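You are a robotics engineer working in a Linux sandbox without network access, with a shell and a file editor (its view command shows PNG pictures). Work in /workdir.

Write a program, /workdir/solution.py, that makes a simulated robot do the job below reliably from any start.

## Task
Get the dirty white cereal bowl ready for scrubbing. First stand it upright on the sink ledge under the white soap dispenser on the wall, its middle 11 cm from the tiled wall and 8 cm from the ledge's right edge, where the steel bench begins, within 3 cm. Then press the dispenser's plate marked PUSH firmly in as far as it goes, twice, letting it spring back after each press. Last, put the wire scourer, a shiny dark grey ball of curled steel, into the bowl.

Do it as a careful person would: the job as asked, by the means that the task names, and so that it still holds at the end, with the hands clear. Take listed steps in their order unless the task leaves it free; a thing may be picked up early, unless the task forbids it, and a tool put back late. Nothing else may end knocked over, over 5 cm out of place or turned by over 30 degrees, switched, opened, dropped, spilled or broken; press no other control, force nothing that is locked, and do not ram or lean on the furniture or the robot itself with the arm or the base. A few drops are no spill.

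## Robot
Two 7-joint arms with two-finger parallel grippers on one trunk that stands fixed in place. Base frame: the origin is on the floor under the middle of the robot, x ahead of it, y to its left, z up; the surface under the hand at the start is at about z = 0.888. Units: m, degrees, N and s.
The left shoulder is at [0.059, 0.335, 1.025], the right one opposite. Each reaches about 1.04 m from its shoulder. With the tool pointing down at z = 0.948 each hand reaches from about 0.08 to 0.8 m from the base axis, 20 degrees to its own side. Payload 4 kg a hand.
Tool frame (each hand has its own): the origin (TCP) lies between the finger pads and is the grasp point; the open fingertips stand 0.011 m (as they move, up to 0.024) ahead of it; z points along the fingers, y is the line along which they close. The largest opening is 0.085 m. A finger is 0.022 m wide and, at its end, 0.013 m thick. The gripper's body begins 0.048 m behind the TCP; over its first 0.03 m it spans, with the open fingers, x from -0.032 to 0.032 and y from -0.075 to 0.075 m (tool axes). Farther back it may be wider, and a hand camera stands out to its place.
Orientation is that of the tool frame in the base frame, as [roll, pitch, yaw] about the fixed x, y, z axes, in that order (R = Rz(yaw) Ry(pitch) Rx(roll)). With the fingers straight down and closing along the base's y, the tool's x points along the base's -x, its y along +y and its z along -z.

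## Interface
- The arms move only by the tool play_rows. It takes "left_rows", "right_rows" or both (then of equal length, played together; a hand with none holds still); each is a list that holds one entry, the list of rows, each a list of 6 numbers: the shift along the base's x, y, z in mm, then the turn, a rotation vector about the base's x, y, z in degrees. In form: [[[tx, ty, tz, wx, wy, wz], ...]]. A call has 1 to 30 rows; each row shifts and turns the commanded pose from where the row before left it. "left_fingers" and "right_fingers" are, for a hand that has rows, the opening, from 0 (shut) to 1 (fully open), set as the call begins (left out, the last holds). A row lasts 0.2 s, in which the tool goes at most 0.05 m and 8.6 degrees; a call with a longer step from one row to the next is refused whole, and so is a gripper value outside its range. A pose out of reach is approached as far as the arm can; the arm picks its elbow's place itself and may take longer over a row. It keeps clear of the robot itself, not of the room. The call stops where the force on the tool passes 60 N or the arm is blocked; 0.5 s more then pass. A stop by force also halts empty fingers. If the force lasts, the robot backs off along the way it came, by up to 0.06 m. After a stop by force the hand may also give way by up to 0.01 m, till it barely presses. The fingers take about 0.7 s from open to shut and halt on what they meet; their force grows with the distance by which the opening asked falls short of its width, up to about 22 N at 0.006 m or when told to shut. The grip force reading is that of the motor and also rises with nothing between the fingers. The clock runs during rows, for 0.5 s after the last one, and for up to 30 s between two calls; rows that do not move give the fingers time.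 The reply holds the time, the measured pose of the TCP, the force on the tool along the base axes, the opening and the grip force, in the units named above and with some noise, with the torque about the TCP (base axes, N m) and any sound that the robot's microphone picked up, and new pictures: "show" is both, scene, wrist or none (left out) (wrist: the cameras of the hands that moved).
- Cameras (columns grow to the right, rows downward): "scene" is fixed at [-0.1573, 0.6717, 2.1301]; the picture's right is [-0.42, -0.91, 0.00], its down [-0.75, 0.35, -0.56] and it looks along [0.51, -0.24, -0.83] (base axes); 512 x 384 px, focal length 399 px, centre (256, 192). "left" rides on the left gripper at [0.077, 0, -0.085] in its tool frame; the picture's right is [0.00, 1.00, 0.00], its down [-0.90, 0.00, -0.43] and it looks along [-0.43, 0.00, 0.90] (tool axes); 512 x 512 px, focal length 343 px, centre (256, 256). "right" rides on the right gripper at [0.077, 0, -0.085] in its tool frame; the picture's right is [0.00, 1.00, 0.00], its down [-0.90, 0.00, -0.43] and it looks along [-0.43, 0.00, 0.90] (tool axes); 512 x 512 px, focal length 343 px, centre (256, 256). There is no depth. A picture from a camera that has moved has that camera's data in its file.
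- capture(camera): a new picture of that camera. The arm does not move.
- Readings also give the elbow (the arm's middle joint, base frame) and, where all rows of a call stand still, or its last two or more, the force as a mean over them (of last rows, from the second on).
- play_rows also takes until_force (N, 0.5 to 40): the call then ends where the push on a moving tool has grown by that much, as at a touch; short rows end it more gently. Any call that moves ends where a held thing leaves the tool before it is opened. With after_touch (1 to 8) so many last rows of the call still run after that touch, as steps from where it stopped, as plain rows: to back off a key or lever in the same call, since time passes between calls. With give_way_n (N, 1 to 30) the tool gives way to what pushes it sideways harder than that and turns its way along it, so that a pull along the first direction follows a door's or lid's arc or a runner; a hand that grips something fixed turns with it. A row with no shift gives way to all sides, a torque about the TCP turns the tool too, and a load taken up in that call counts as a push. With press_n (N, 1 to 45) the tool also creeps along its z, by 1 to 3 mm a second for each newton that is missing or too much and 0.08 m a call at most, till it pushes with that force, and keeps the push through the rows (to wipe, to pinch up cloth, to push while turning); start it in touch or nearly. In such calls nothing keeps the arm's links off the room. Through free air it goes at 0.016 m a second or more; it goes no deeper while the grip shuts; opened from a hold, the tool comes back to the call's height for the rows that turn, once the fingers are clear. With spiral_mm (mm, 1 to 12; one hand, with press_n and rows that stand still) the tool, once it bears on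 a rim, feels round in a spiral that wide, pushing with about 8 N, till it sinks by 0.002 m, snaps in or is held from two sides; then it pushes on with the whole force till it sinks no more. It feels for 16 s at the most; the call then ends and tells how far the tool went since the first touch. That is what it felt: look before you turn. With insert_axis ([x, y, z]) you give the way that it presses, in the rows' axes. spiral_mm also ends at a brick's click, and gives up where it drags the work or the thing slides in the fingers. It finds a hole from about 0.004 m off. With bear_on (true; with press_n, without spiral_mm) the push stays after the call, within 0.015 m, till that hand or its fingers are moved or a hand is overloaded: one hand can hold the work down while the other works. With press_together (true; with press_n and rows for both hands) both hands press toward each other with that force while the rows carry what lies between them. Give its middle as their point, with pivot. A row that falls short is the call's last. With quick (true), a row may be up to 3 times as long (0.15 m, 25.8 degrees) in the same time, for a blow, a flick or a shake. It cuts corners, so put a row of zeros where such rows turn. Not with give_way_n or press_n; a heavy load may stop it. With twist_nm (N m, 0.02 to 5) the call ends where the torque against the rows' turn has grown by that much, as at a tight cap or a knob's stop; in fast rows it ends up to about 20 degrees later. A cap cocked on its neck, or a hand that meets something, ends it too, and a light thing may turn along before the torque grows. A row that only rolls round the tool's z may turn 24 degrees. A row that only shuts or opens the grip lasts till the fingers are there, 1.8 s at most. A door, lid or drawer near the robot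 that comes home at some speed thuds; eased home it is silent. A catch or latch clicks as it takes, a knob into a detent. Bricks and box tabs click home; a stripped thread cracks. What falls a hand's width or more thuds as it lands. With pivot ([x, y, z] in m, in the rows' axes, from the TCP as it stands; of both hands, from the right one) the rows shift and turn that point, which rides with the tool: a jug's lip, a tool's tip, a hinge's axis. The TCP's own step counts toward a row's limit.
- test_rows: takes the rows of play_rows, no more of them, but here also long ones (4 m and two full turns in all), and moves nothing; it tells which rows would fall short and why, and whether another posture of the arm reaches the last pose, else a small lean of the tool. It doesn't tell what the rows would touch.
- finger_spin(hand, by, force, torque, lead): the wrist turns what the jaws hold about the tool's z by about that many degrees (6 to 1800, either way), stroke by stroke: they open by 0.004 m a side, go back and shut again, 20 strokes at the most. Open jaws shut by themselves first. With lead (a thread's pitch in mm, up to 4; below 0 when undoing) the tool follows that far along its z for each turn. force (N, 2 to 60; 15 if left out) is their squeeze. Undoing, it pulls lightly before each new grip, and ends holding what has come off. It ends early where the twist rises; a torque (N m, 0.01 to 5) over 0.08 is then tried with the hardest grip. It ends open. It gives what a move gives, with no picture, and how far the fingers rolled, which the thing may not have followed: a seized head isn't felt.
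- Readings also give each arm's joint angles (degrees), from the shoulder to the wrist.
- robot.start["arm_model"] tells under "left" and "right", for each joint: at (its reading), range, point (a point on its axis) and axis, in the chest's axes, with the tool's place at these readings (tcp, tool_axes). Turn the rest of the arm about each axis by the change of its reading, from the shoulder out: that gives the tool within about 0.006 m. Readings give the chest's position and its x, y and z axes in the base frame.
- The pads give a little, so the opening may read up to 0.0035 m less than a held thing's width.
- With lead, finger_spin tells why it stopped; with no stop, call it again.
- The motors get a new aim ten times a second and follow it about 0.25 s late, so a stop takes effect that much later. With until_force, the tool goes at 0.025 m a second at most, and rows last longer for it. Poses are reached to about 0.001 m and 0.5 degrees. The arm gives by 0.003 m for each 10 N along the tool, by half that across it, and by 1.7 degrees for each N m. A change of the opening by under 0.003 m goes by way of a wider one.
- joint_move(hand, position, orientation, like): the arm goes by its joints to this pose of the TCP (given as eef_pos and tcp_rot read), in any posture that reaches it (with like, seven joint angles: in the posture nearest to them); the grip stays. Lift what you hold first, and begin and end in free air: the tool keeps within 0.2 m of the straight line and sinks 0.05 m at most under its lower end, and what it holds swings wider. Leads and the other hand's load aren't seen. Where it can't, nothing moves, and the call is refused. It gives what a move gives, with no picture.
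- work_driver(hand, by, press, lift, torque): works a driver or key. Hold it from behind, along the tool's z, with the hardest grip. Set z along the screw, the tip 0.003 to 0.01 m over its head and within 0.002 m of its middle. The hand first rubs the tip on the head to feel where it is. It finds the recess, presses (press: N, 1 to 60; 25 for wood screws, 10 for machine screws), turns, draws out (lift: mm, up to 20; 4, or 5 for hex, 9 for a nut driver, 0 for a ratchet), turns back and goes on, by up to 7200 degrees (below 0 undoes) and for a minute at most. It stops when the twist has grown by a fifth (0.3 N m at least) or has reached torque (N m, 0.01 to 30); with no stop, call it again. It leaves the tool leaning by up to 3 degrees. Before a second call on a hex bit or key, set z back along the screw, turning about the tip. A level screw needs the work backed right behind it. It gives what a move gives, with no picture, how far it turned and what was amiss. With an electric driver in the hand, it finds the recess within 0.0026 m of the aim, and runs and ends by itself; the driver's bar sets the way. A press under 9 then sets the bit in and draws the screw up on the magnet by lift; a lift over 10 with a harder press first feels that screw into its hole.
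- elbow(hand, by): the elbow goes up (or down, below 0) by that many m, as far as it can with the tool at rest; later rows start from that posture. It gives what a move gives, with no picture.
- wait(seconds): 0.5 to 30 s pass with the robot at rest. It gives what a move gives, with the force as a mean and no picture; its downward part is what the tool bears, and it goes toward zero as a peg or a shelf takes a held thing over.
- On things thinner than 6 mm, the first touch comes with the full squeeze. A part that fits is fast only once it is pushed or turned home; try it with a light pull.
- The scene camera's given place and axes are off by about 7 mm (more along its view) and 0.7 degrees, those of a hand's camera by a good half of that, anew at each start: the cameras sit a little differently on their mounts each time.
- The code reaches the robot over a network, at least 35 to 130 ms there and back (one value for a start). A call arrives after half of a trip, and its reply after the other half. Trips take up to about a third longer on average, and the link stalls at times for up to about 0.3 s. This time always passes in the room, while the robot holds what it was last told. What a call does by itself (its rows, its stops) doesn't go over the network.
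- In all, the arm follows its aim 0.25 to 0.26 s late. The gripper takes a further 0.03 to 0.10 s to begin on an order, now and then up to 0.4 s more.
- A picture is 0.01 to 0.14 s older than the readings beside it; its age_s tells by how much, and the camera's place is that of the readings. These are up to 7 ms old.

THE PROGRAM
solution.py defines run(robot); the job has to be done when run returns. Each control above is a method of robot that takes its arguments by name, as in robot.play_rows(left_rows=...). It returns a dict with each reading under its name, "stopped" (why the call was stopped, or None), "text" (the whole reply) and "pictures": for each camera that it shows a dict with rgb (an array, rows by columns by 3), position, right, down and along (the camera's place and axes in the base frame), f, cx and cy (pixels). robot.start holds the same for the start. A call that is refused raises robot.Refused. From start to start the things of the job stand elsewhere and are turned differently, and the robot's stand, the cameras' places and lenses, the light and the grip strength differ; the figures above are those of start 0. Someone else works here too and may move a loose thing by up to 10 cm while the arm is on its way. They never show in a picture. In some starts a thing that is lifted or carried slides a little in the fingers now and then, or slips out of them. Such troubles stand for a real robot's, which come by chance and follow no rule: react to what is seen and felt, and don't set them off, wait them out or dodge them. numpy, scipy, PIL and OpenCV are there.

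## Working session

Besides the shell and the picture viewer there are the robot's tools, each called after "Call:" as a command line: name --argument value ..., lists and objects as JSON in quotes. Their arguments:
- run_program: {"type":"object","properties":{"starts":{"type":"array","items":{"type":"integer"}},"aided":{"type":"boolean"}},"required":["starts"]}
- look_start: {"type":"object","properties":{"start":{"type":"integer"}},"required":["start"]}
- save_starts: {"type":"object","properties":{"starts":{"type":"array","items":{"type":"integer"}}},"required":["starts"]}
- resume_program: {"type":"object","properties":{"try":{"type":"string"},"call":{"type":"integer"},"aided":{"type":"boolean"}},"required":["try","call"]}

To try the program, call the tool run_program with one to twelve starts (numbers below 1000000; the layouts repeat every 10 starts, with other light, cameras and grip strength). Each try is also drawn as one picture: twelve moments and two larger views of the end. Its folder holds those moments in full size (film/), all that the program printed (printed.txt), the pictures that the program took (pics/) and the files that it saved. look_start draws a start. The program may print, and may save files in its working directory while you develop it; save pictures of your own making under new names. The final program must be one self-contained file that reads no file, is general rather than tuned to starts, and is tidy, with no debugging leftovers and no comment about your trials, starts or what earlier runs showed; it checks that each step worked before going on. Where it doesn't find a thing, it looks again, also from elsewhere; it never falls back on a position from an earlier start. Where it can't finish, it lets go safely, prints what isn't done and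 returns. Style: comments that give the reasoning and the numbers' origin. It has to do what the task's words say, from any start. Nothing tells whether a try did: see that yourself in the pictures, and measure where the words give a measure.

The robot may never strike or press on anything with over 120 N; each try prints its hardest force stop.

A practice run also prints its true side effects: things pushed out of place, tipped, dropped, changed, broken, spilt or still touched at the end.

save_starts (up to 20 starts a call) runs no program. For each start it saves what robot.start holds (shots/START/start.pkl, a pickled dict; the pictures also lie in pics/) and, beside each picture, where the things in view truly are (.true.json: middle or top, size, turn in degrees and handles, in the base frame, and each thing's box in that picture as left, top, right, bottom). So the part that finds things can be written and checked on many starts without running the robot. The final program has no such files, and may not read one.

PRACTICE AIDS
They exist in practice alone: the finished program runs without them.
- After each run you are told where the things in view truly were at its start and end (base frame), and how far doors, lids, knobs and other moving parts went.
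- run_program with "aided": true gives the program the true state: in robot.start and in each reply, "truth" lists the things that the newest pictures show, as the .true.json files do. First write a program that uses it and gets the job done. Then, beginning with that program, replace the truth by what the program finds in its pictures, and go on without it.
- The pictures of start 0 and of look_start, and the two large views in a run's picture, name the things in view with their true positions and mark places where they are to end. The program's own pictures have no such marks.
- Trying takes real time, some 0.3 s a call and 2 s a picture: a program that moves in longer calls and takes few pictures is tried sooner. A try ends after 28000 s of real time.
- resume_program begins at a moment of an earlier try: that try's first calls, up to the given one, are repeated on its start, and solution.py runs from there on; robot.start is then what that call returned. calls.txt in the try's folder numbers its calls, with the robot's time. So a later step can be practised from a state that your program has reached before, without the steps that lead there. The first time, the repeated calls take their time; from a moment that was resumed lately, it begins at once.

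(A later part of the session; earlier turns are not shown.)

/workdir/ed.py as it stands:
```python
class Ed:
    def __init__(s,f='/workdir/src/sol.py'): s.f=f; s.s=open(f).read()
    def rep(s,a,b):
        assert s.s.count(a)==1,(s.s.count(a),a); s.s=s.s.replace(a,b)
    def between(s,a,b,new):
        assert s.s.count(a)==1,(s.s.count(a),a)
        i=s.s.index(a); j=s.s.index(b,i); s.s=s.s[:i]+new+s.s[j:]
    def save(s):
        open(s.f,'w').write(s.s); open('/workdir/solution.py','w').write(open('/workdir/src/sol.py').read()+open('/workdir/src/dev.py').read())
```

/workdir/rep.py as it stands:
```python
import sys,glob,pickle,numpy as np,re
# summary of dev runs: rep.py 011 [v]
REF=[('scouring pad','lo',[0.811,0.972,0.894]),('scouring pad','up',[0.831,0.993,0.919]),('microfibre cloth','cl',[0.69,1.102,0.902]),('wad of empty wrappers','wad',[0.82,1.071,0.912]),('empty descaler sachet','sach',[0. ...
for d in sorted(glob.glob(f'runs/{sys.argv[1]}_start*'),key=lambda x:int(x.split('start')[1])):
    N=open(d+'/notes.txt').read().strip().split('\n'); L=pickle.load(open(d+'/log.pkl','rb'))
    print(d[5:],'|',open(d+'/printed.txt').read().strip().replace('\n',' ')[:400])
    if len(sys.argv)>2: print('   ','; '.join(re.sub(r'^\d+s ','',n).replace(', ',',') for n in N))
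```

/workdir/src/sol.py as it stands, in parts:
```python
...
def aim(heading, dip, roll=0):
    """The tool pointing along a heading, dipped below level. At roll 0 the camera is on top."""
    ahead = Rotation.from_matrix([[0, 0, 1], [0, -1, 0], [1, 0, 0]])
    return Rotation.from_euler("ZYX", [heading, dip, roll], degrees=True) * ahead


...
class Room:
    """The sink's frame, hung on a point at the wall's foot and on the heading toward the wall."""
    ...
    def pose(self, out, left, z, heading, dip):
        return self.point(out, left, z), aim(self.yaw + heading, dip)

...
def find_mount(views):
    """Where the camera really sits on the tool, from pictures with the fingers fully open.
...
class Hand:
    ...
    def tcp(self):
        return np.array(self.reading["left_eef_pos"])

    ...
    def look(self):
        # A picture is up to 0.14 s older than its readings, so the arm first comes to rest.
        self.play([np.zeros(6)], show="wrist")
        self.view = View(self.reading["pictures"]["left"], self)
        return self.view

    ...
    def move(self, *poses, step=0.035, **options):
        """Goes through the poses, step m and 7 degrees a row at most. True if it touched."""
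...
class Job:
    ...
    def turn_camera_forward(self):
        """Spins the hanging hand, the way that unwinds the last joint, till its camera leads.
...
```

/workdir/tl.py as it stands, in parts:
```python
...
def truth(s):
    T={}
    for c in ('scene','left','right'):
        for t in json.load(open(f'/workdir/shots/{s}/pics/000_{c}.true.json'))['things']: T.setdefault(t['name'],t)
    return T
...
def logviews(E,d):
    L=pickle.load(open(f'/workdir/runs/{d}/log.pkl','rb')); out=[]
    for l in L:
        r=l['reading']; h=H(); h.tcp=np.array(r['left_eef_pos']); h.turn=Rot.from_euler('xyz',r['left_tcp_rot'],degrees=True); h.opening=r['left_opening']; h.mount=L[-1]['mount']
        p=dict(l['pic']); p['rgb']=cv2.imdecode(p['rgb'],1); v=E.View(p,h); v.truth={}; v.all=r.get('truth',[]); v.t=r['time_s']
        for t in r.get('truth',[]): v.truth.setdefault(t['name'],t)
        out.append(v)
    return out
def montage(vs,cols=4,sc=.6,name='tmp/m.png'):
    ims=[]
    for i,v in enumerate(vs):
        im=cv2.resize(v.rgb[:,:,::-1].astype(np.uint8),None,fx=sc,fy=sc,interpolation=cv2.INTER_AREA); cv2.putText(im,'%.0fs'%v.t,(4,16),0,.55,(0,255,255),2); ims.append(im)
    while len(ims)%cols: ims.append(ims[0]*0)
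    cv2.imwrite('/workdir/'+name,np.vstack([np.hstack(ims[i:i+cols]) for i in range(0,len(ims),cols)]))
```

```bash
cd /workdir
python3 rep.py 011 v | grep -v '^011' | sed 's/bowl /b/g; s/scourer /s/g' | cut -c1-900; python3 -c "
from tl import *
import sol
vs=[]
for s in (26,27,21):
    V=logviews(sol,f'011_start{s}'); k=[i for i,v in enumerate(V) if v.tcp[1]>.8][-1]; vs.append(V[k])
    print(s,[(n[:9],(np.array(t['centre'])*1000).round().astype(int).tolist()) for n,t in V[-1].truth.items() if n[:3] in('mic','emp','wad','sco')])
V=logviews(sol,'011_start24'); vs+=V[3:6]
montage(vs,3,.9)"
```

```text
    mount 0.78 [0.0036,-0.0001,-0.0001]; wall 0.75 [0.898,0.75]; plate 0.96 e[0,0,3]; seam 0.08 e[-1,0,0]; b0.87 e[-1,2,-1]; b0.95 e[2,-2,-8]; b0.62 e[0,-1,-1]; b0.59 e[0,0,-3]; b0.99 e[0,-1,-1]; press 27.99 [0.0098,3.0037,-0.0212]; press 28.30 [0.0101,2.3854,-0.0212]; s0.93 e[0,0,0]; s0.95 e[-1,0,0]; s0.90 e[-1,-1,0]; b0.97 e[-1,-1,-1]; b0.99 e[-1,-2,0]; s0.92 e[-10,-3,-10]; b0.99 e[-1,-1,0]
    mount 0.78 [-0.0015,-0.0001,0.0065]; wall 0.73 [0.9,-0.75]; plate 0.96 e[0,0,1]; seam 0.07 e[-1,0,0]; b0.97 e[1,-1,4]; b0.96 e[0,0,-4]; b0.65 e[-1,-2,-1]; b0.47 e[-1,-1,-1]; b0.96 e[0,1,-5]; b0.66 e[-1,-3,-1]; b0.48 e[-2,0,0]; b0.97 e[0,1,-4]; b0.66 e[-1,-2,0]; b0.47 e[-1,-2,-2]; b0.96 e[1,1,-6]; b0.63 e[-2,-2,-1]; b0.55 e[0,-3,-3]; b1.00 e[-2,1,-3]; press 31.14 [0.0101,2.2064,-0.0208]; press 30.21 [0.0101,1.7064,-0.0206]; s0.93 e[-6,-3,0]; s0.95 e[-2,0,0]; s0.94 e[-2,-2,0]; b0.88 e[-1,-1,-1]; b1.00 e[-2,1,-3]; s0.92 e[-1,2,-10]; b1.00 e[-2,1,-3]
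    mount 0.79 [-0.0045,0.0038,0.0016]; wall 0.76 [0.896,0.5]; plate 0.95 e[0,1,1]; seam 0.07 e[-3,0,0]; b0.94 e[2,1,0]; b0.98 e[0,-1,-4]; b0.75 e[1,-2,-3]; b0.13 e[-106,54,2]; b0.98 e[0,-1,-5]; b0.75 e[1,-2,-3]; b0.23 e[-84,17,0]; b0.98 e[0,-1,-5]; b0.57 e[-1,-1,0]; b0.15 e[-108,57,0]; b0.98 e[0,0,-5]; b0.29 e[-176,3,1]; b0.98 e[0,0,-5]; b0.74 e[1,-1,-3]; b0.17 e[-105,55,0]; b0.98 e[1,-1,-4]; b0.77 e[1,-2,-3]; b0.13 e[-106,55,2]
    mount 0.76 [0.0031,-0.0041,-0.0031]; wall 0.81 [0.952,0.0]; plate 0.94 e[0,1,4]; seam 0.09 e[2,-2,0]; b0.99 e[-2,-1,2]; b0.98 e[3,0,-6]; b0.76 e[3,-2,-4]; b0.50 e[0,0,-2]; b0.97 e[3,0,-5]; b0.77 e[3,-2,-5]; b0.54 e[0,0,-1]; b0.98 e[2,0,-7]; b0.75 e[3,-2,-5]; b0.38 e[1,1,0]; b0.97 e[4,1,-8]; b0.70 e[2,-3,-3]; b0.57 e[1,0,-1]; b0.99 e[0,0,1]; press 33.90 [0.0099,2.8,-0.0209]; press 32.60 [0.0099,3.0,-0.0209]; s0.94 e[1,3,0]; s0.95 e[0,2,0]; s0.90 e[0,0,0]; b0.94 e[2,0,1]; b0.99 e[1,-1,1]; s0.94 e[5,-1,-10]; b0.98 e[1,-1,2]
    mount 0.80 [0.0024,0.0028,0.0026]; wall 0.73 [0.901,0.5]; plate 0.94 e[-1,0,3]; seam 0.08 e[2,-1,0]; b1.00 e[-1,1,0]; b0.95 e[2,-1,-5]; b0.76 e[1,-1,-1]; b0.51 e[-2,1,1]; b0.96 e[2,-2,-2]; b0.71 e[1,-1,0]; b0.72 e[2,-4,-2]; b0.97 e[-1,-2,0]; press 30.30 [0.0098,2.4912,-0.0199]; press 27.60 [0.01,2.8121,-0.0204]; s0.94 e[-2,-3,0]; s0.95 e[-1,0,0]; s0.91 e[-1,-1,0]; b0.94 e[0,-2,0]; b0.99 e[-1,-1,-3]; s0.91 e[-8,-4,-10]; b0.97 e[-1,-2,-2]
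    mount 0.69 [-0.0007,-0.0044,0.0012]; wall 0.77 [0.9,0.25]; plate 0.93 e[0,0,2]; seam 0.09 e[0,-2,0]; b0.99 e[-6,1,5]; b0.98 e[-1,0,0]; b0.85 e[-1,0,1]; b0.79 e[0,0,0]; b0.96 e[-1,-1,-1]; b0.83 e[0,0,0]; b0.62 e[0,0,-1]; b0.98 e[-1,-1,-1]; press 29.31 [0.0099,2.7969,-0.021]; press 28.20 [0.0101,2.1978,-0.0211]; s0.91 e[-1,-2,0]; s0.95 e[-1,0,0]; s0.89 e[-1,-1,0]; b0.92 e[0,0,2]; b0.98 e[-1,-2,0]; s0.91 e[0,3,-10]; b0.98 e[-1,-2,-1]
    mount 0.76 [-0.001,0.0005,0.0034]; wall 0.76 [0.902,0.0]; plate 0.96 e[2,-1,5]; seam 0.07 e[2,-2,0]; b0.91 e[-14,-2,5]; b1.00 e[0,-1,3]; b0.91 e[0,1,0]; b0.51 e[0,0,0]; b0.94 e[1,0,0]; b0.90 e[1,1,-1]; b0.68 e[0,0,0]; b0.99 e[1,-1,1]; press 29.30 [0.0097,2.2,-0.0227]; press 30.20 [0.0097,2.0,-0.0226]; s0.93 e[6,4,0]; s0.95 e[1,2,0]; s0.87 e[0,0,0]; b0.92 e[1,-1,2]; b0.98 e[1,-2,1]; s0.92 e[6,-1,-10]; b0.98 e[1,-1,1]
    mount 0.76 [-0.0014,0.0015,0.0023]; wall 0.74 [0.899,0.75]; plate 0.91 e[1,1,1]; seam 0.08 e[0,0,0]; b0.98 e[-9,0,9]; b0.98 e[-1,-2,-1]; b0.85 e[-1,-1,1]; b0.73 e[3,-3,-2]; b0.99 e[-1,-2,-1]; b0.86 e[0,-1,0]; b0.73 e[0,-1,0]; b0.99 e[-3,-1,2]; press 27.99 [0.0097,3.3814,-0.022]; press 29.59 [0.0102,1.792,-0.0224]; s0.93 e[-4,-3,0]; s0.95 e[-2,-1,0]; s0.86 e[-2,-1,0]; b0.89 e[1,-1,-4]; b0.99 e[-2,-1,2]; s0.92 e[6,-1,-10]; b0.98 e[-1,-3,-1]
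26 []
27 []
21 []
```

View /workdir/tmp/m.png

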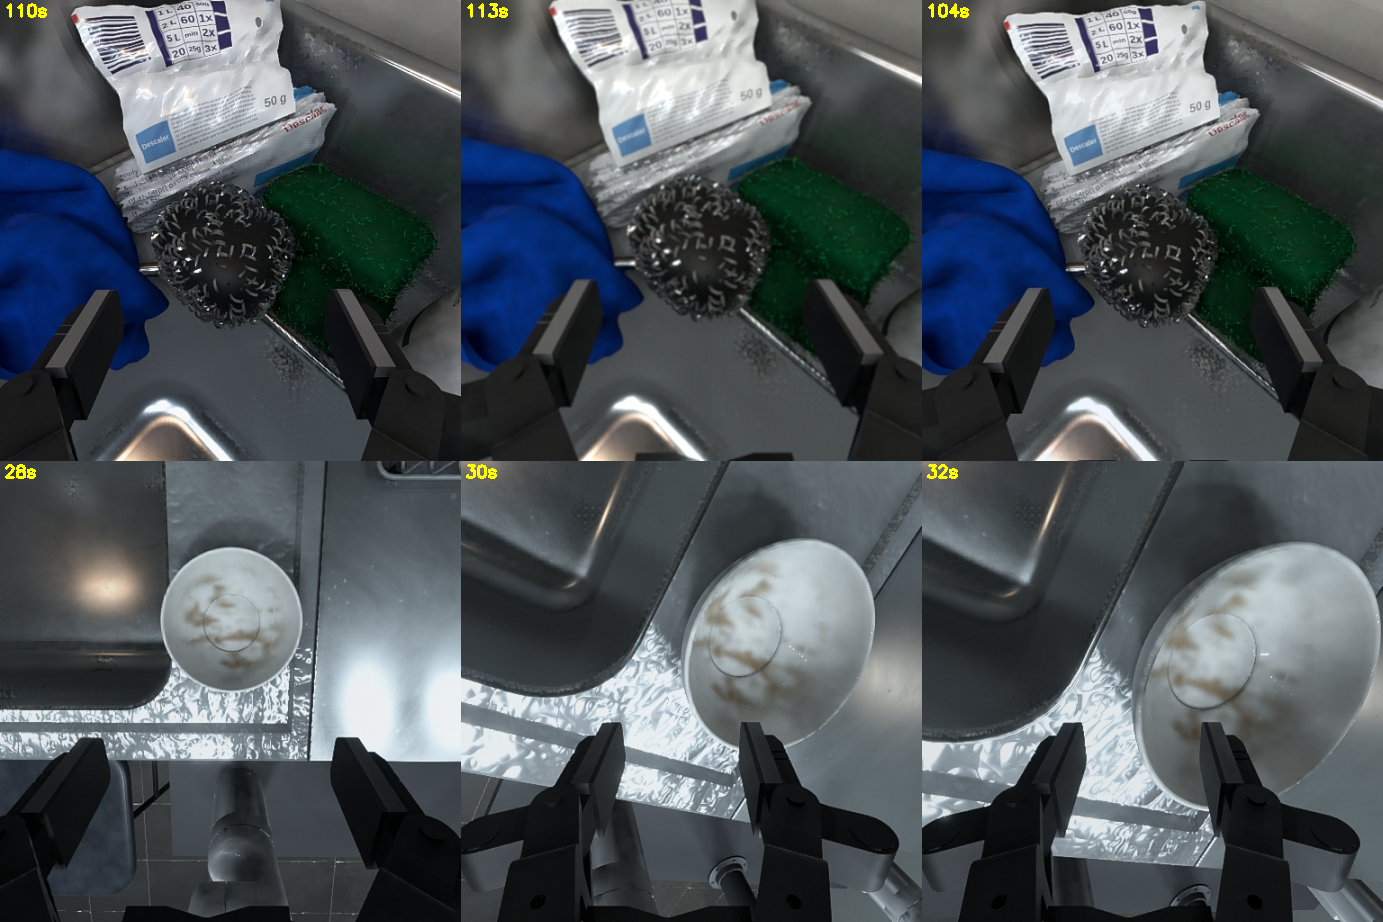

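```bash
cd /workdir && ls runs/011_start26/film; python3 - <<'E'
import cv2,glob,numpy as np
rows=[]
for s in (21,26,27,28):
    f=sorted(glob.glob(f'runs/011_start{s}/film/*.png')); 
    f=[x for x in f if cv2.imread(x).shape[:2]==(384,512)]
    rows.append(np.hstack([cv2.resize(cv2.imread(x)[100:330,0:200],None,fx=1.5,fy=1.5,interpolation=cv2.INTER_CUBIC) for x in [f[0]]+f[8:12]]))
cv2.imwrite('tmp/m.png',np.vstack(rows))
E
sed -n '/^11[0-9]/,/^13[0-9]/p' runs/011_start26/moves.txt | cut -c1-170
```

```text
00_0s.png
01_12s.png
02_31s.png
03_44s.png
04_58s.png
05_71s.png
06_84s.png
07_97s.png
08_112s.png
09_126s.png
10_141s.png
11_155s.png
112.5 n1 {} p[0.7303, 0.9536, 0.9375] F[-0.5, -0.2, -0.2] op0.08 q[-50, 61, -9, 58, 75, -4, -74] el[0.2957, 0.6125, 1.2281] 
115.6 n13 {'until_force': 6} p[0.7643, 0.979, 0.9159] F[-0.8, 0.5, 0.1] op0.08 q[-57, 75, -42, 42, 75, 13, -45] el[0.2766, 0.6708, 1.1419] 
116.6 n2 {'left_fingers': 0.8941176470588235} p[0.7654, 0.9754, 0.9148] F[-0.3, 0.5, 0.4] op0.0757 q[-56, 74, -41, 43, 76, 12, -48] el[0.2741, 0.6693, 1.143] 
117.5 n2 {'left_fingers': 0.8352941176470587} p[0.7663, 0.973, 0.9161] F[0.4, -0.9, 0.1] op0.0711 q[-56, 74, -40, 43, 76, 12, -49] el[0.2795, 0.6695, 1.1505] 
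118.5 n2 {'left_fingers': 0.788235294117647} p[0.7653, 0.9715, 0.9172] F[-0.3, 0.4, -0.5] op0.0657 q[-56, 73, -39, 44, 76, 12, -50] el[0.279, 0.6666, 1.1541] 
119.5 n2 {'left_fingers': 0.7411764705882352} p[0.7636, 0.9703, 0.9182] F[-0.6, -0.3, 0.1] op0.0623 q[-56, 72, -38, 45, 77, 11, -52] el[0.2783, 0.6661, 1.1532] 
120.4 n2 {'left_fingers': 0.6941176470588234} p[0.7616, 0.9697, 0.9227] F[0.0, -0.2, -0.5] op0.0588 q[-56, 72, -38, 46, 77, 11, -52] el[0.2762, 0.6653, 1.1574] 
121.9 n2 {'left_fingers': 0.6235294117647058} p[0.7603, 0.9681, 0.925] F[1.1, 0.3, -0.6] op0.0517 q[-56, 71, -37, 46, 77, 11, -53] el[0.2761, 0.664, 1.1651] 
122.8 n2 {'left_fingers': 0.5294117647058822} p[0.7577, 0.9658, 0.9284] F[-0.4, -0.4, -0.6] op0.0439 q[-56, 70, -36, 48, 77, 10, -54] el[0.2723, 0.6617, 1.1733] 
123.8 n2 {'left_fingers': 0.4235294117647058} p[0.7542, 0.9647, 0.9299] F[0.5, 0.1, -0.1] op0.0351 q[-56, 69, -34, 49, 78, 9, -57] el[0.2719, 0.6585, 1.176] 
125.5 n6 {} p[0.7345, 0.9479, 0.9495] F[0.3, -1.3, -0.4] op0.035 q[-54, 62, -20, 58, 80, 2, -71] el[0.2774, 0.6317, 1.2263] 
127.3 n1 {'left_fingers': 0.24705882352941178} p[0.7336, 0.9491, 0.9496] F[-0.7, 0.4, 0.6] op0.0218 q[-54, 62, -20, 58, 80, 1, -71] el[0.2724, 0.6294, 1.2252] 
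128.8 n1 {'left_fingers': 0.11764705882352941} p[0.7336, 0.9491, 0.9498] F[0.0, -0.7, 0.3] op0.0143 q[-54, 62, -20, 58, 80, 1, -71] el[0.2742, 0.6276, 1.2286] 
130.6 n3 {'left_fingers': 0.0} p[0.7336, 0.9491, 0.9496] F[0.1, 0.1, 1.0] op0.0117 q[-54, 62, -20, 58, 80, 1, -71] el[0.2742, 0.6276, 1.2286] Traceback (most recent call last):
  File "<stdin>", line 6, in <module>
IndexError: list index out of range
```

View /workdir/tmp/m.png

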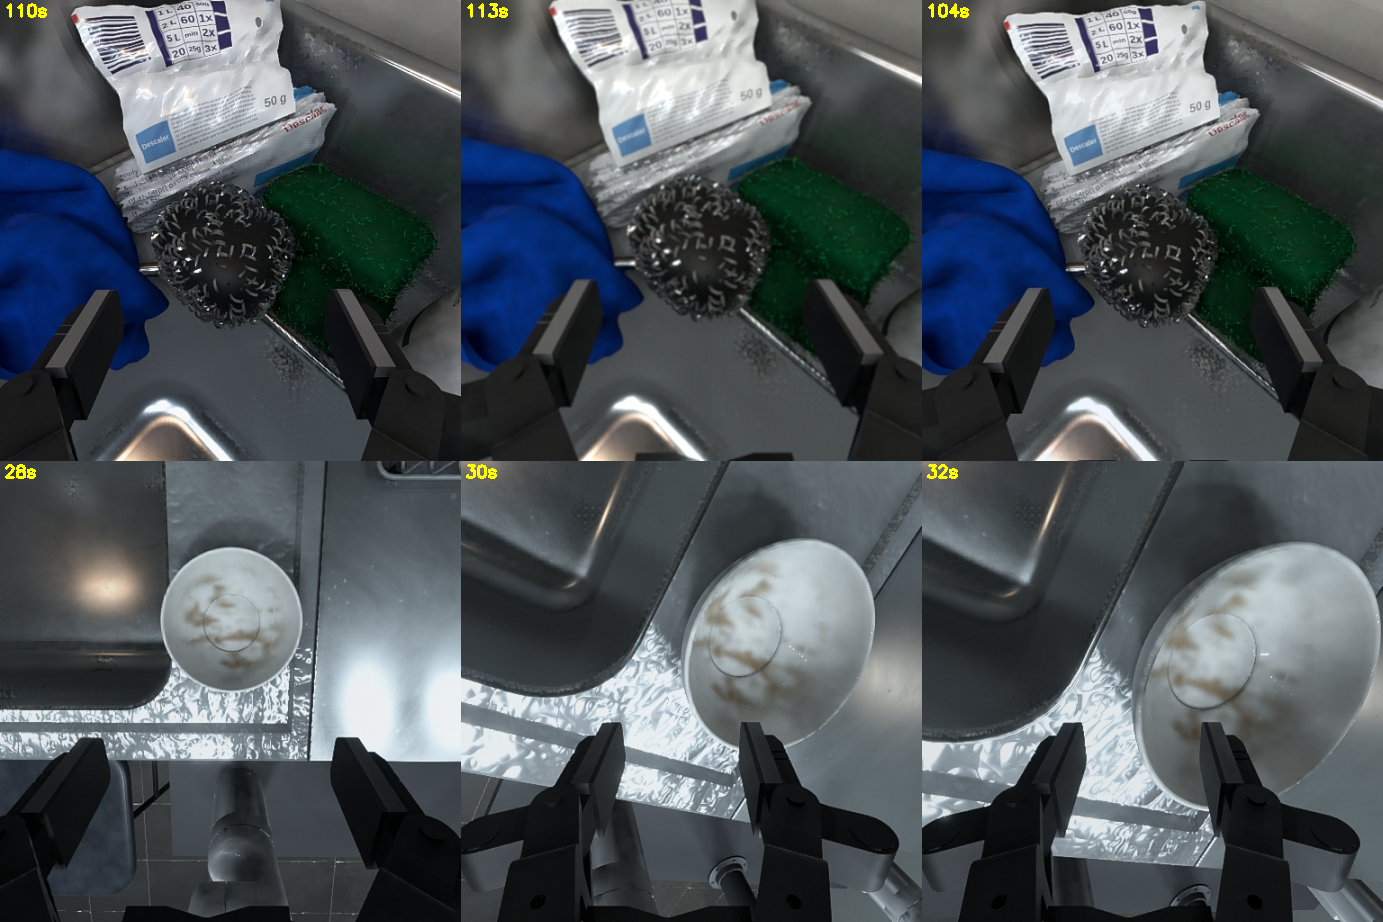

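```bash
cd /workdir && python3 - <<'E'
import cv2,glob,numpy as np
rows=[]
for s in (26,27,21):
    f=sorted(glob.glob(f'runs/011_start{s}/film/*.png')); print(cv2.imread(f[0]).shape)
    rows.append(np.hstack([cv2.resize(cv2.resize(cv2.imread(x),(512,384))[110:330,0:170],None,fx=1.8,fy=1.8,interpolation=cv2.INTER_CUBIC) for x in [f[0]]+f[8:12]]))
cv2.imwrite('tmp/m.png',np.vstack(rows))
E
```

```text
(400, 640, 3)
(400, 640, 3)
(400, 640, 3)
```

View /workdir/tmp/m.png

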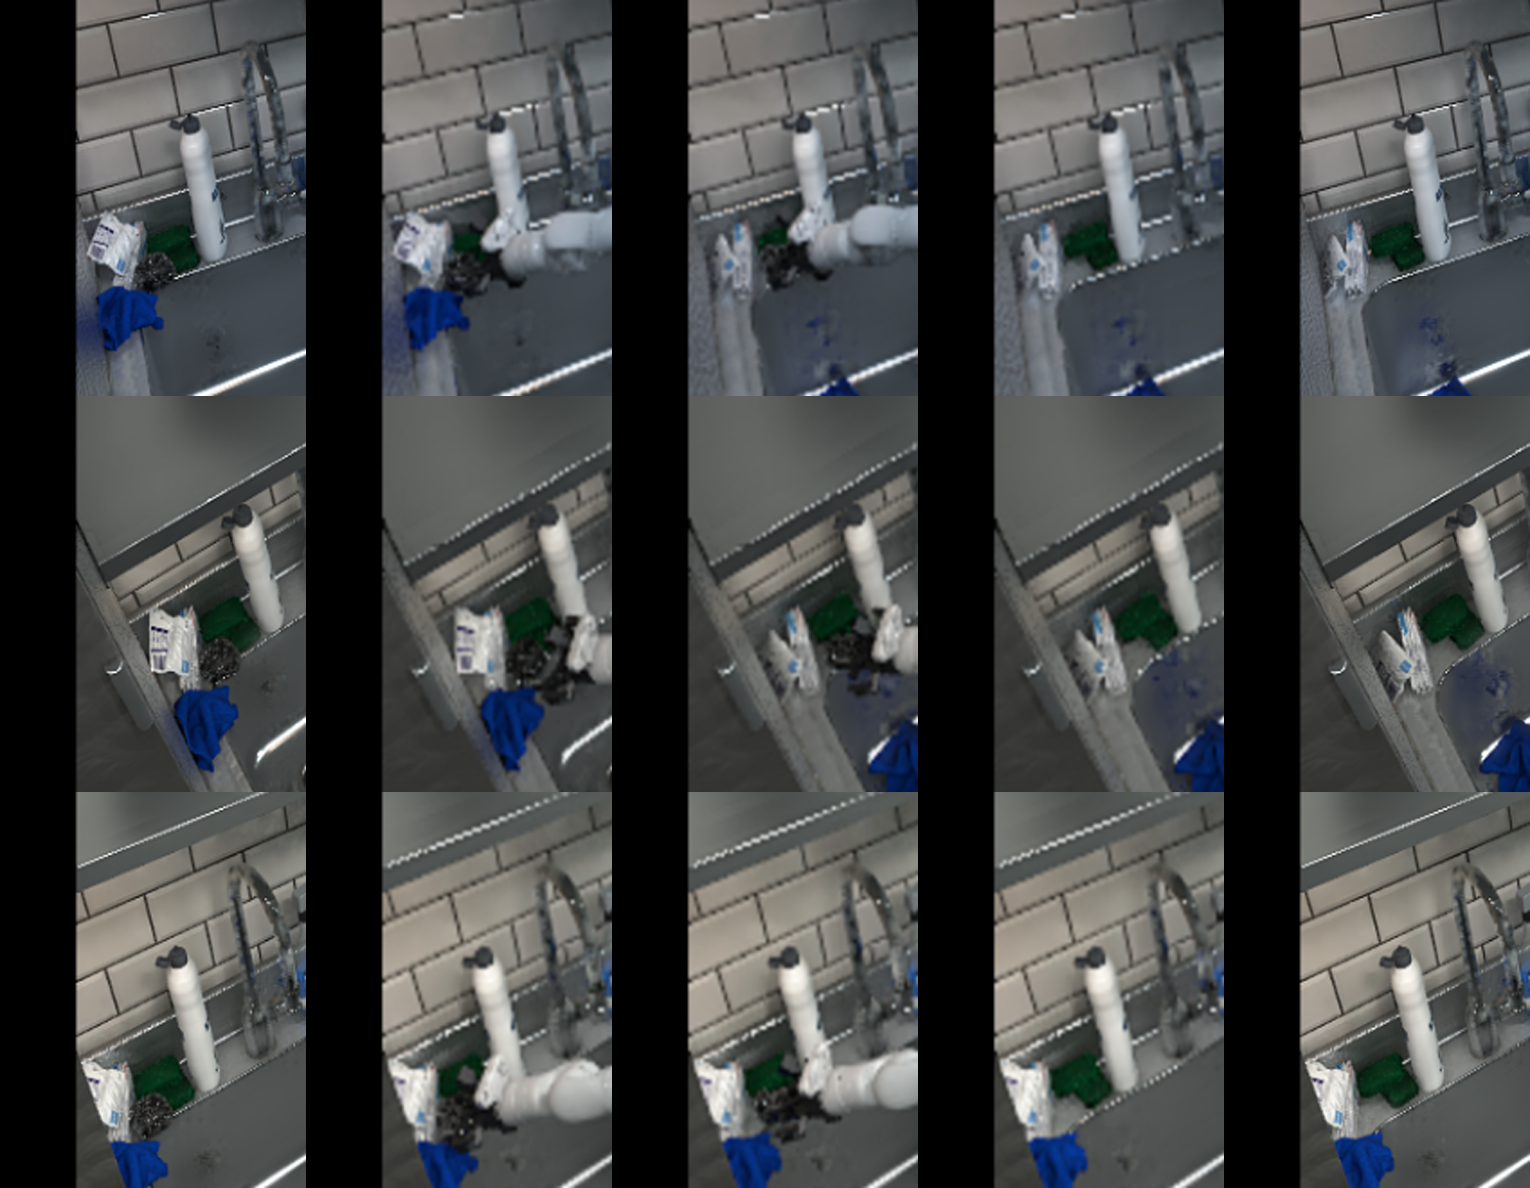

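```bash
cd /workdir && cat src/sol.py > solution.py && cat >> solution.py <<'E'

def run(robot):
    job=Job(robot); h=job.hand
    job.turn_camera_forward()
    for y in(.26,.4):
        h.move((np.array([.52,y,1.2]),aim(0,23))); job.views.append(h.look())
    h.mount=find_mount(job.views)
    room=Room(np.array([.9,.24,0]),0)
    h.move(room.pose(.38,.16,1.12,15,35)); hub=room.pose(.40,.49,1.06,42,27); h.move(hub)
    for p,a in [((.615,.965,1.10),(45,45)),((.66,.96,1.02),(40,35)),((.58,.99,1.08),(20,45)),((.55,.98,.95),(8,15)),((.62,.92,.88),(40,12)),((.66,.86,.92),(78,15)),((.66,.90,1.0),(65,30)),((.69,.93,.96),(38,27))]:
        try: h.move((np.array(p),aim(*a)),step=.02); h.look()
        except Hitch as e: print(p,e)
    h.move(hub)
E
cat src/dev.py >> solution.py
```

```text
(no output)
```

Call:
run_program --starts '[21]' --aided true

```text
start 21: the program ran to its end; ended at 47 s after 16 calls; force stops 0; side effects: none; picture: runs/012_start21/film.png
truly, at the start (base frame, m): cereal bowl middle [0.348, 0.353, 0.914], turned -178.0 degrees; sink ledge top [0.54, 0.345, 0.88], turned -90.0 degrees; dish soap dispenser push pad middle [0.802, 0.31, 1.172], slid to -0.0 (shut 0.0, open 0.012); wire scourer middle [0.77, 0.982, 0.905]; dish brush middle [0.528, -0.38, 0.908], turned 86.0 degrees; teaspoon middle [0.48, -0.485, 0.895], turned -88.0 degrees; ramekin middle [0.595, -0.15, 0.935], turned -90.0 degrees; spoon middle [0.48, -0.03, 0.897], turned -86.0 degrees; sponge middle [0.69, -0.3, 0.904]
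truly, at the end (base frame, m): cereal bowl middle [0.348, 0.353, 0.914], turned -178.0 degrees; sink ledge top [0.54, 0.345, 0.88], turned -90.0 degrees; dish soap dispenser push pad middle [0.802, 0.31, 1.172], slid to -0.0 (shut 0.0, open 0.012); wire scourer middle [0.77, 0.982, 0.905]; tap spout middle [0.729, 0.72, 1.199], turned to 0.0 degrees (shut -55.0, open 55.0); dish brush middle [0.528, -0.38, 0.908], turned 86.0 degrees; tap lever middle [0.75, 0.638, 0.979], turned to 0.0 degrees (shut 0.0, open 38.0); teaspoon middle [0.48, -0.485, 0.895], turned -88.0 degrees; tap heat knob middle [0.808, 0.664, 0.946], turned to -0.0 degrees (shut 0.0, open 60.0); cream cleaner bottle middle [0.811, 0.854, 1.028], turned -18.0 degrees; ramekin middle [0.595, -0.15, 0.935], turned -90.0 degrees; cream cleaner flip lid middle [0.799, 0.886, 1.166], turned to 150.0 degrees (shut 0.0, open 165.0); spray bottle middle [0.826, 0.578, 0.998], turned -80.0 degrees; spray head middle [0.83, 0.557, 1.023], turned -80.0 degrees; spoon middle [0.48, -0.03, 0.897], turned -86.0 degrees; spray trigger middle [0.834, 0.533, 1.112], turned to -0.0 degrees (shut 0.0, open 20.0)
truly, parts that move: dish soap dispenser push pad slides from 0 (shut) to 12 (open) mm: -0 at the start, -0 to -0 on the way, -0 at the end; spray trigger turns from 0 (shut) to 20 (open) degrees: -0 at the start, -0 to -0 on the way, -0 at the end; tap spout turns from -55 (shut) to 55 (open) degrees: 0 at the start, 0 to 0 on the way, 0 at the end; tap lever turns from 0 (shut) to 38 (open) degrees: 0 at the start, 0 to 0 on the way, 0 at the end; tap heat knob turns from 0 (shut) to 60 (open) degrees: -0 at the start, -0 to -0 on the way, -0 at the end; cream cleaner flip lid turns from 0 (shut) to 165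 (open) degrees: 150 at the start, 150 to 150 on the way, 150 at the end
(0.615, 0.965, 1.1) the arm fell short of a pose
(0.66, 0.96, 1.02) the arm fell short of a pose
(0.58, 0.99, 1.08) the arm fell short of a pose
(0.55, 0.98, 0.95) the arm fell short of a pose
(0.62, 0.92, 0.88) the arm fell short of a pose
(0.66, 0.86, 0.92) the arm fell short of a pose
(0.66, 0.9, 1.0) the arm fell short of a pose
(0.69, 0.93, 0.96) the arm fell short of a pose
cpu 2 sim 46.9
```

```bash
cd /workdir && python3 -c "
from tl import *
import sol
V=logviews(sol,'012_start21'); montage(V[3:],4,.75)
for n in ('microfibre cloth','cream cleaner bottle','wad of empty wrappers','wire scourer'): print({k:x for k,x in V[-1].truth.get(n,{}).items() if k!='box'})
print([{k:x for k,x in t.items() if k!='box'} for t in V[-1].all if t['name']=='scouring pad'])"
```

```text
Traceback (most recent call last):
  File "<string>", line 4, in <module>
    V=logviews(sol,'012_start21'); montage(V[3:],4,.75)
                                   ~~~~~~~^^^^^^^^^^^^^
  File "/workdir/tl.py", line 27, in montage
    cv2.imwrite('/workdir/'+name,np.vstack([np.hstack(ims[i:i+cols]) for i in range(0,len(ims),cols)]))
                                 ~~~~~~~~~^^^^^^^^^^^^^^^^^^^^^^^^^^^^^^^^^^^^^^^^^^^^^^^^^^^^^^^^^^^^
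ValueError: need at least one array to concatenate
```

View /workdir/tmp/m.png

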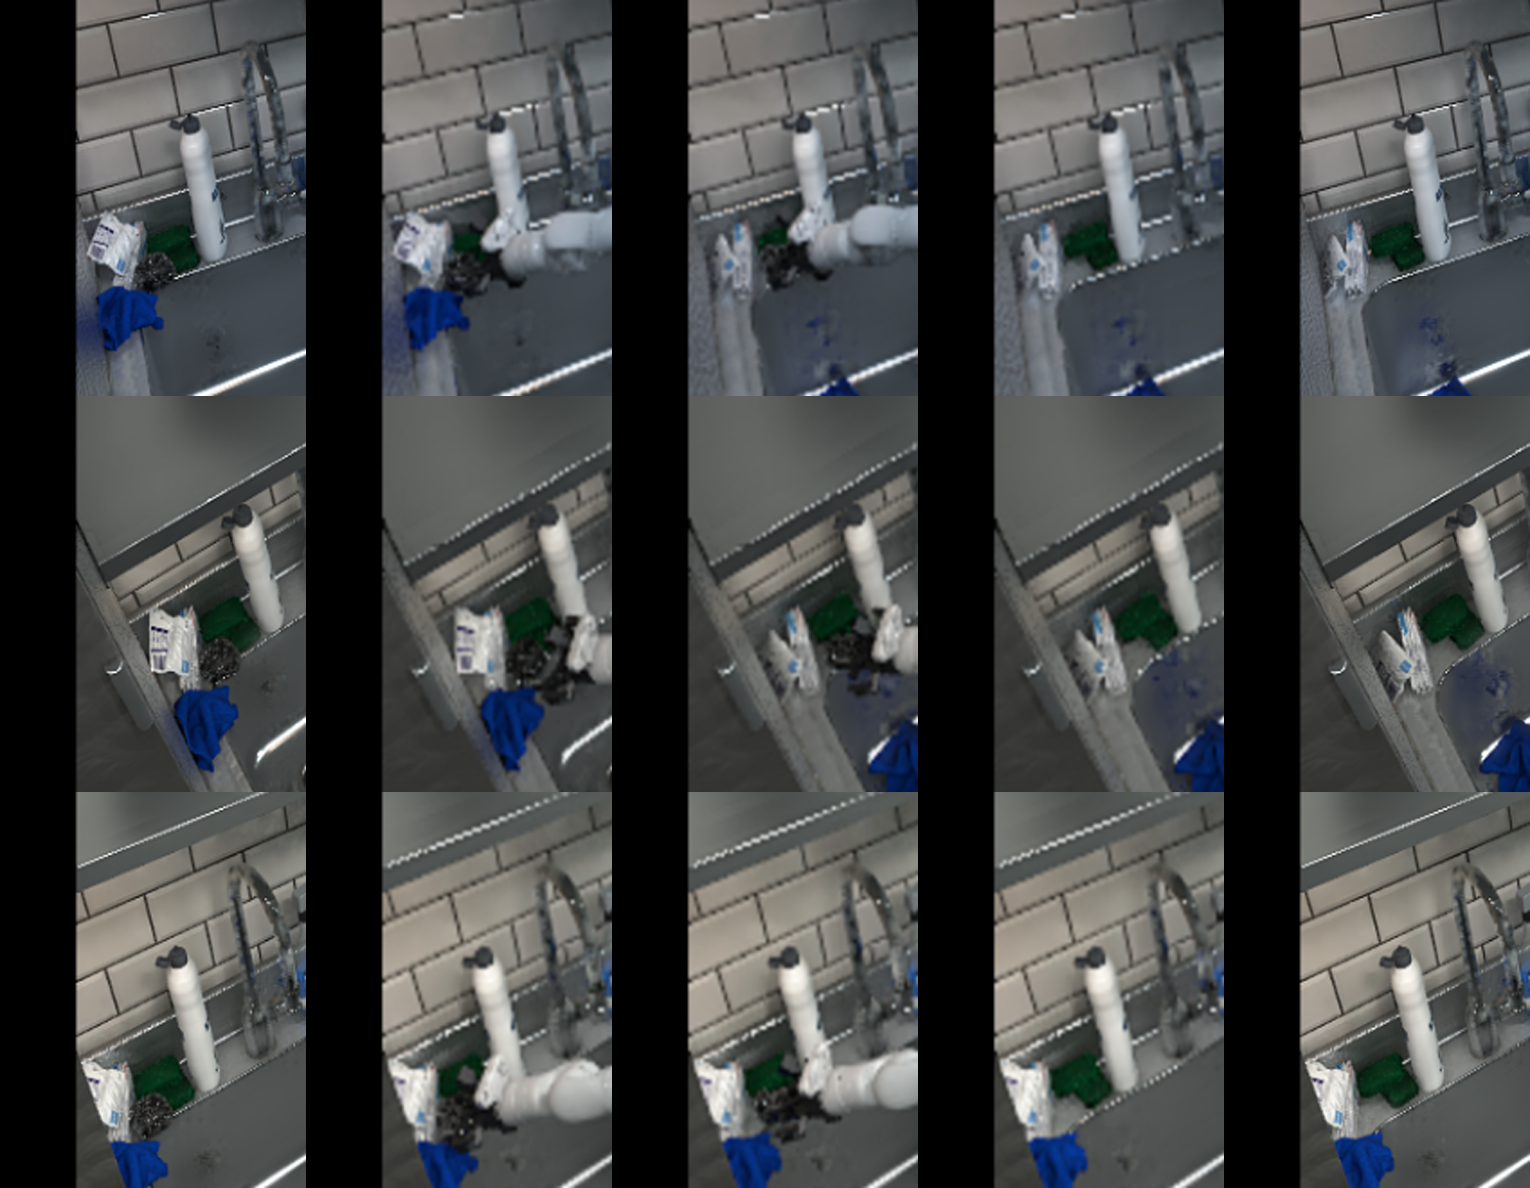

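```bash
cd /workdir && cut -c1-190 runs/012_start21/moves.txt | tail -12; tail -5 runs/012_start21/calls.txt
```

```text
12.9 n1 {'show': 'wrist'} p[0.52, 0.3986, 1.1995] F[0.4, 0.2, -0.4] op0.0853 q[28, -20, 34, 127, 14, 3, -2] el[-0.0628, 0.4033, 1.4199] 
16.5 n3 {} p[0.5189, 0.3991, 1.1196] F[-0.6, -0.6, -0.8] op0.0853 q[-22, -9, -17, 125, 36, 11, -44] el[-0.0034, 0.3098, 1.4387] 
20.5 n10 {} p[0.5015, 0.7308, 1.0598] F[-0.2, -0.4, 0.0] op0.0853 q[-175, -29, -110, 121, 54, -37, -65] el[0.2668, 0.2993, 1.3916] 
21.8 n14 {} p[0.5229, 0.7744, 1.0671] F[0.0, 1.4, -0.2] op0.0853 q[-175, -52, -86, 110, 67, -60, -98] el[0.393, 0.2921, 1.2753] 
22.6 n12 {} p[0.5242, 0.7746, 1.0668] F[-0.4, 0.8, 0.2] op0.0853 q[-175, -52, -86, 110, 67, -60, -98] el[0.393, 0.2921, 1.2753] 
23.4 n12 {} p[0.5241, 0.7746, 1.0667] F[-0.9, 0.3, 0.9] op0.0853 q[-175, -52, -86, 110, 67, -60, -98] el[0.393, 0.2921, 1.2753] 
24.1 n12 {} p[0.5242, 0.7746, 1.0668] F[0.3, 0.6, -0.8] op0.0853 q[-175, -52, -86, 110, 67, -60, -98] el[0.393, 0.2921, 1.2753] 
24.9 n13 {} p[0.525, 0.7736, 1.0669] F[0.6, 0.3, -0.2] op0.0853 q[-175, -52, -86, 110, 67, -60, -98] el[0.3957, 0.2907, 1.2729] 
27.8 n11 {} p[0.6439, 0.8492, 0.936] F[0.0, 0.8, 0.3] op0.0853 q[-176, -74, -112, 82, 55, 2, -126] el[0.4633, 0.2832, 1.1344] 
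43.9 n5 {} p[0.65, 0.8621, 0.955] F[0.3, 0.0, 0.3] op0.0853 q[-175, -85, -89, 80, -95, 23, 12] el[0.4766, 0.2802, 1.0581] 
44.6 n5 {} p[0.6491, 0.8628, 0.954] F[0.3, 0.2, -0.2] op0.0853 q[-175, -84, -89, 80, -96, 23, 13] el[0.4764, 0.2831, 1.0574] 
46.9 n7 {} p[0.5017, 0.7286, 1.0595] F[0.0, -0.6, 0.0] op0.0853 q[-172, -66, -71, 122, -122, 79, 81] el[0.4417, 0.2644, 1.1898] 
12 24.9 s play_rows
13 27.8 s play_rows
14 43.9 s play_rows
15 44.6 s play_rows
16 46.9 s play_rows
```

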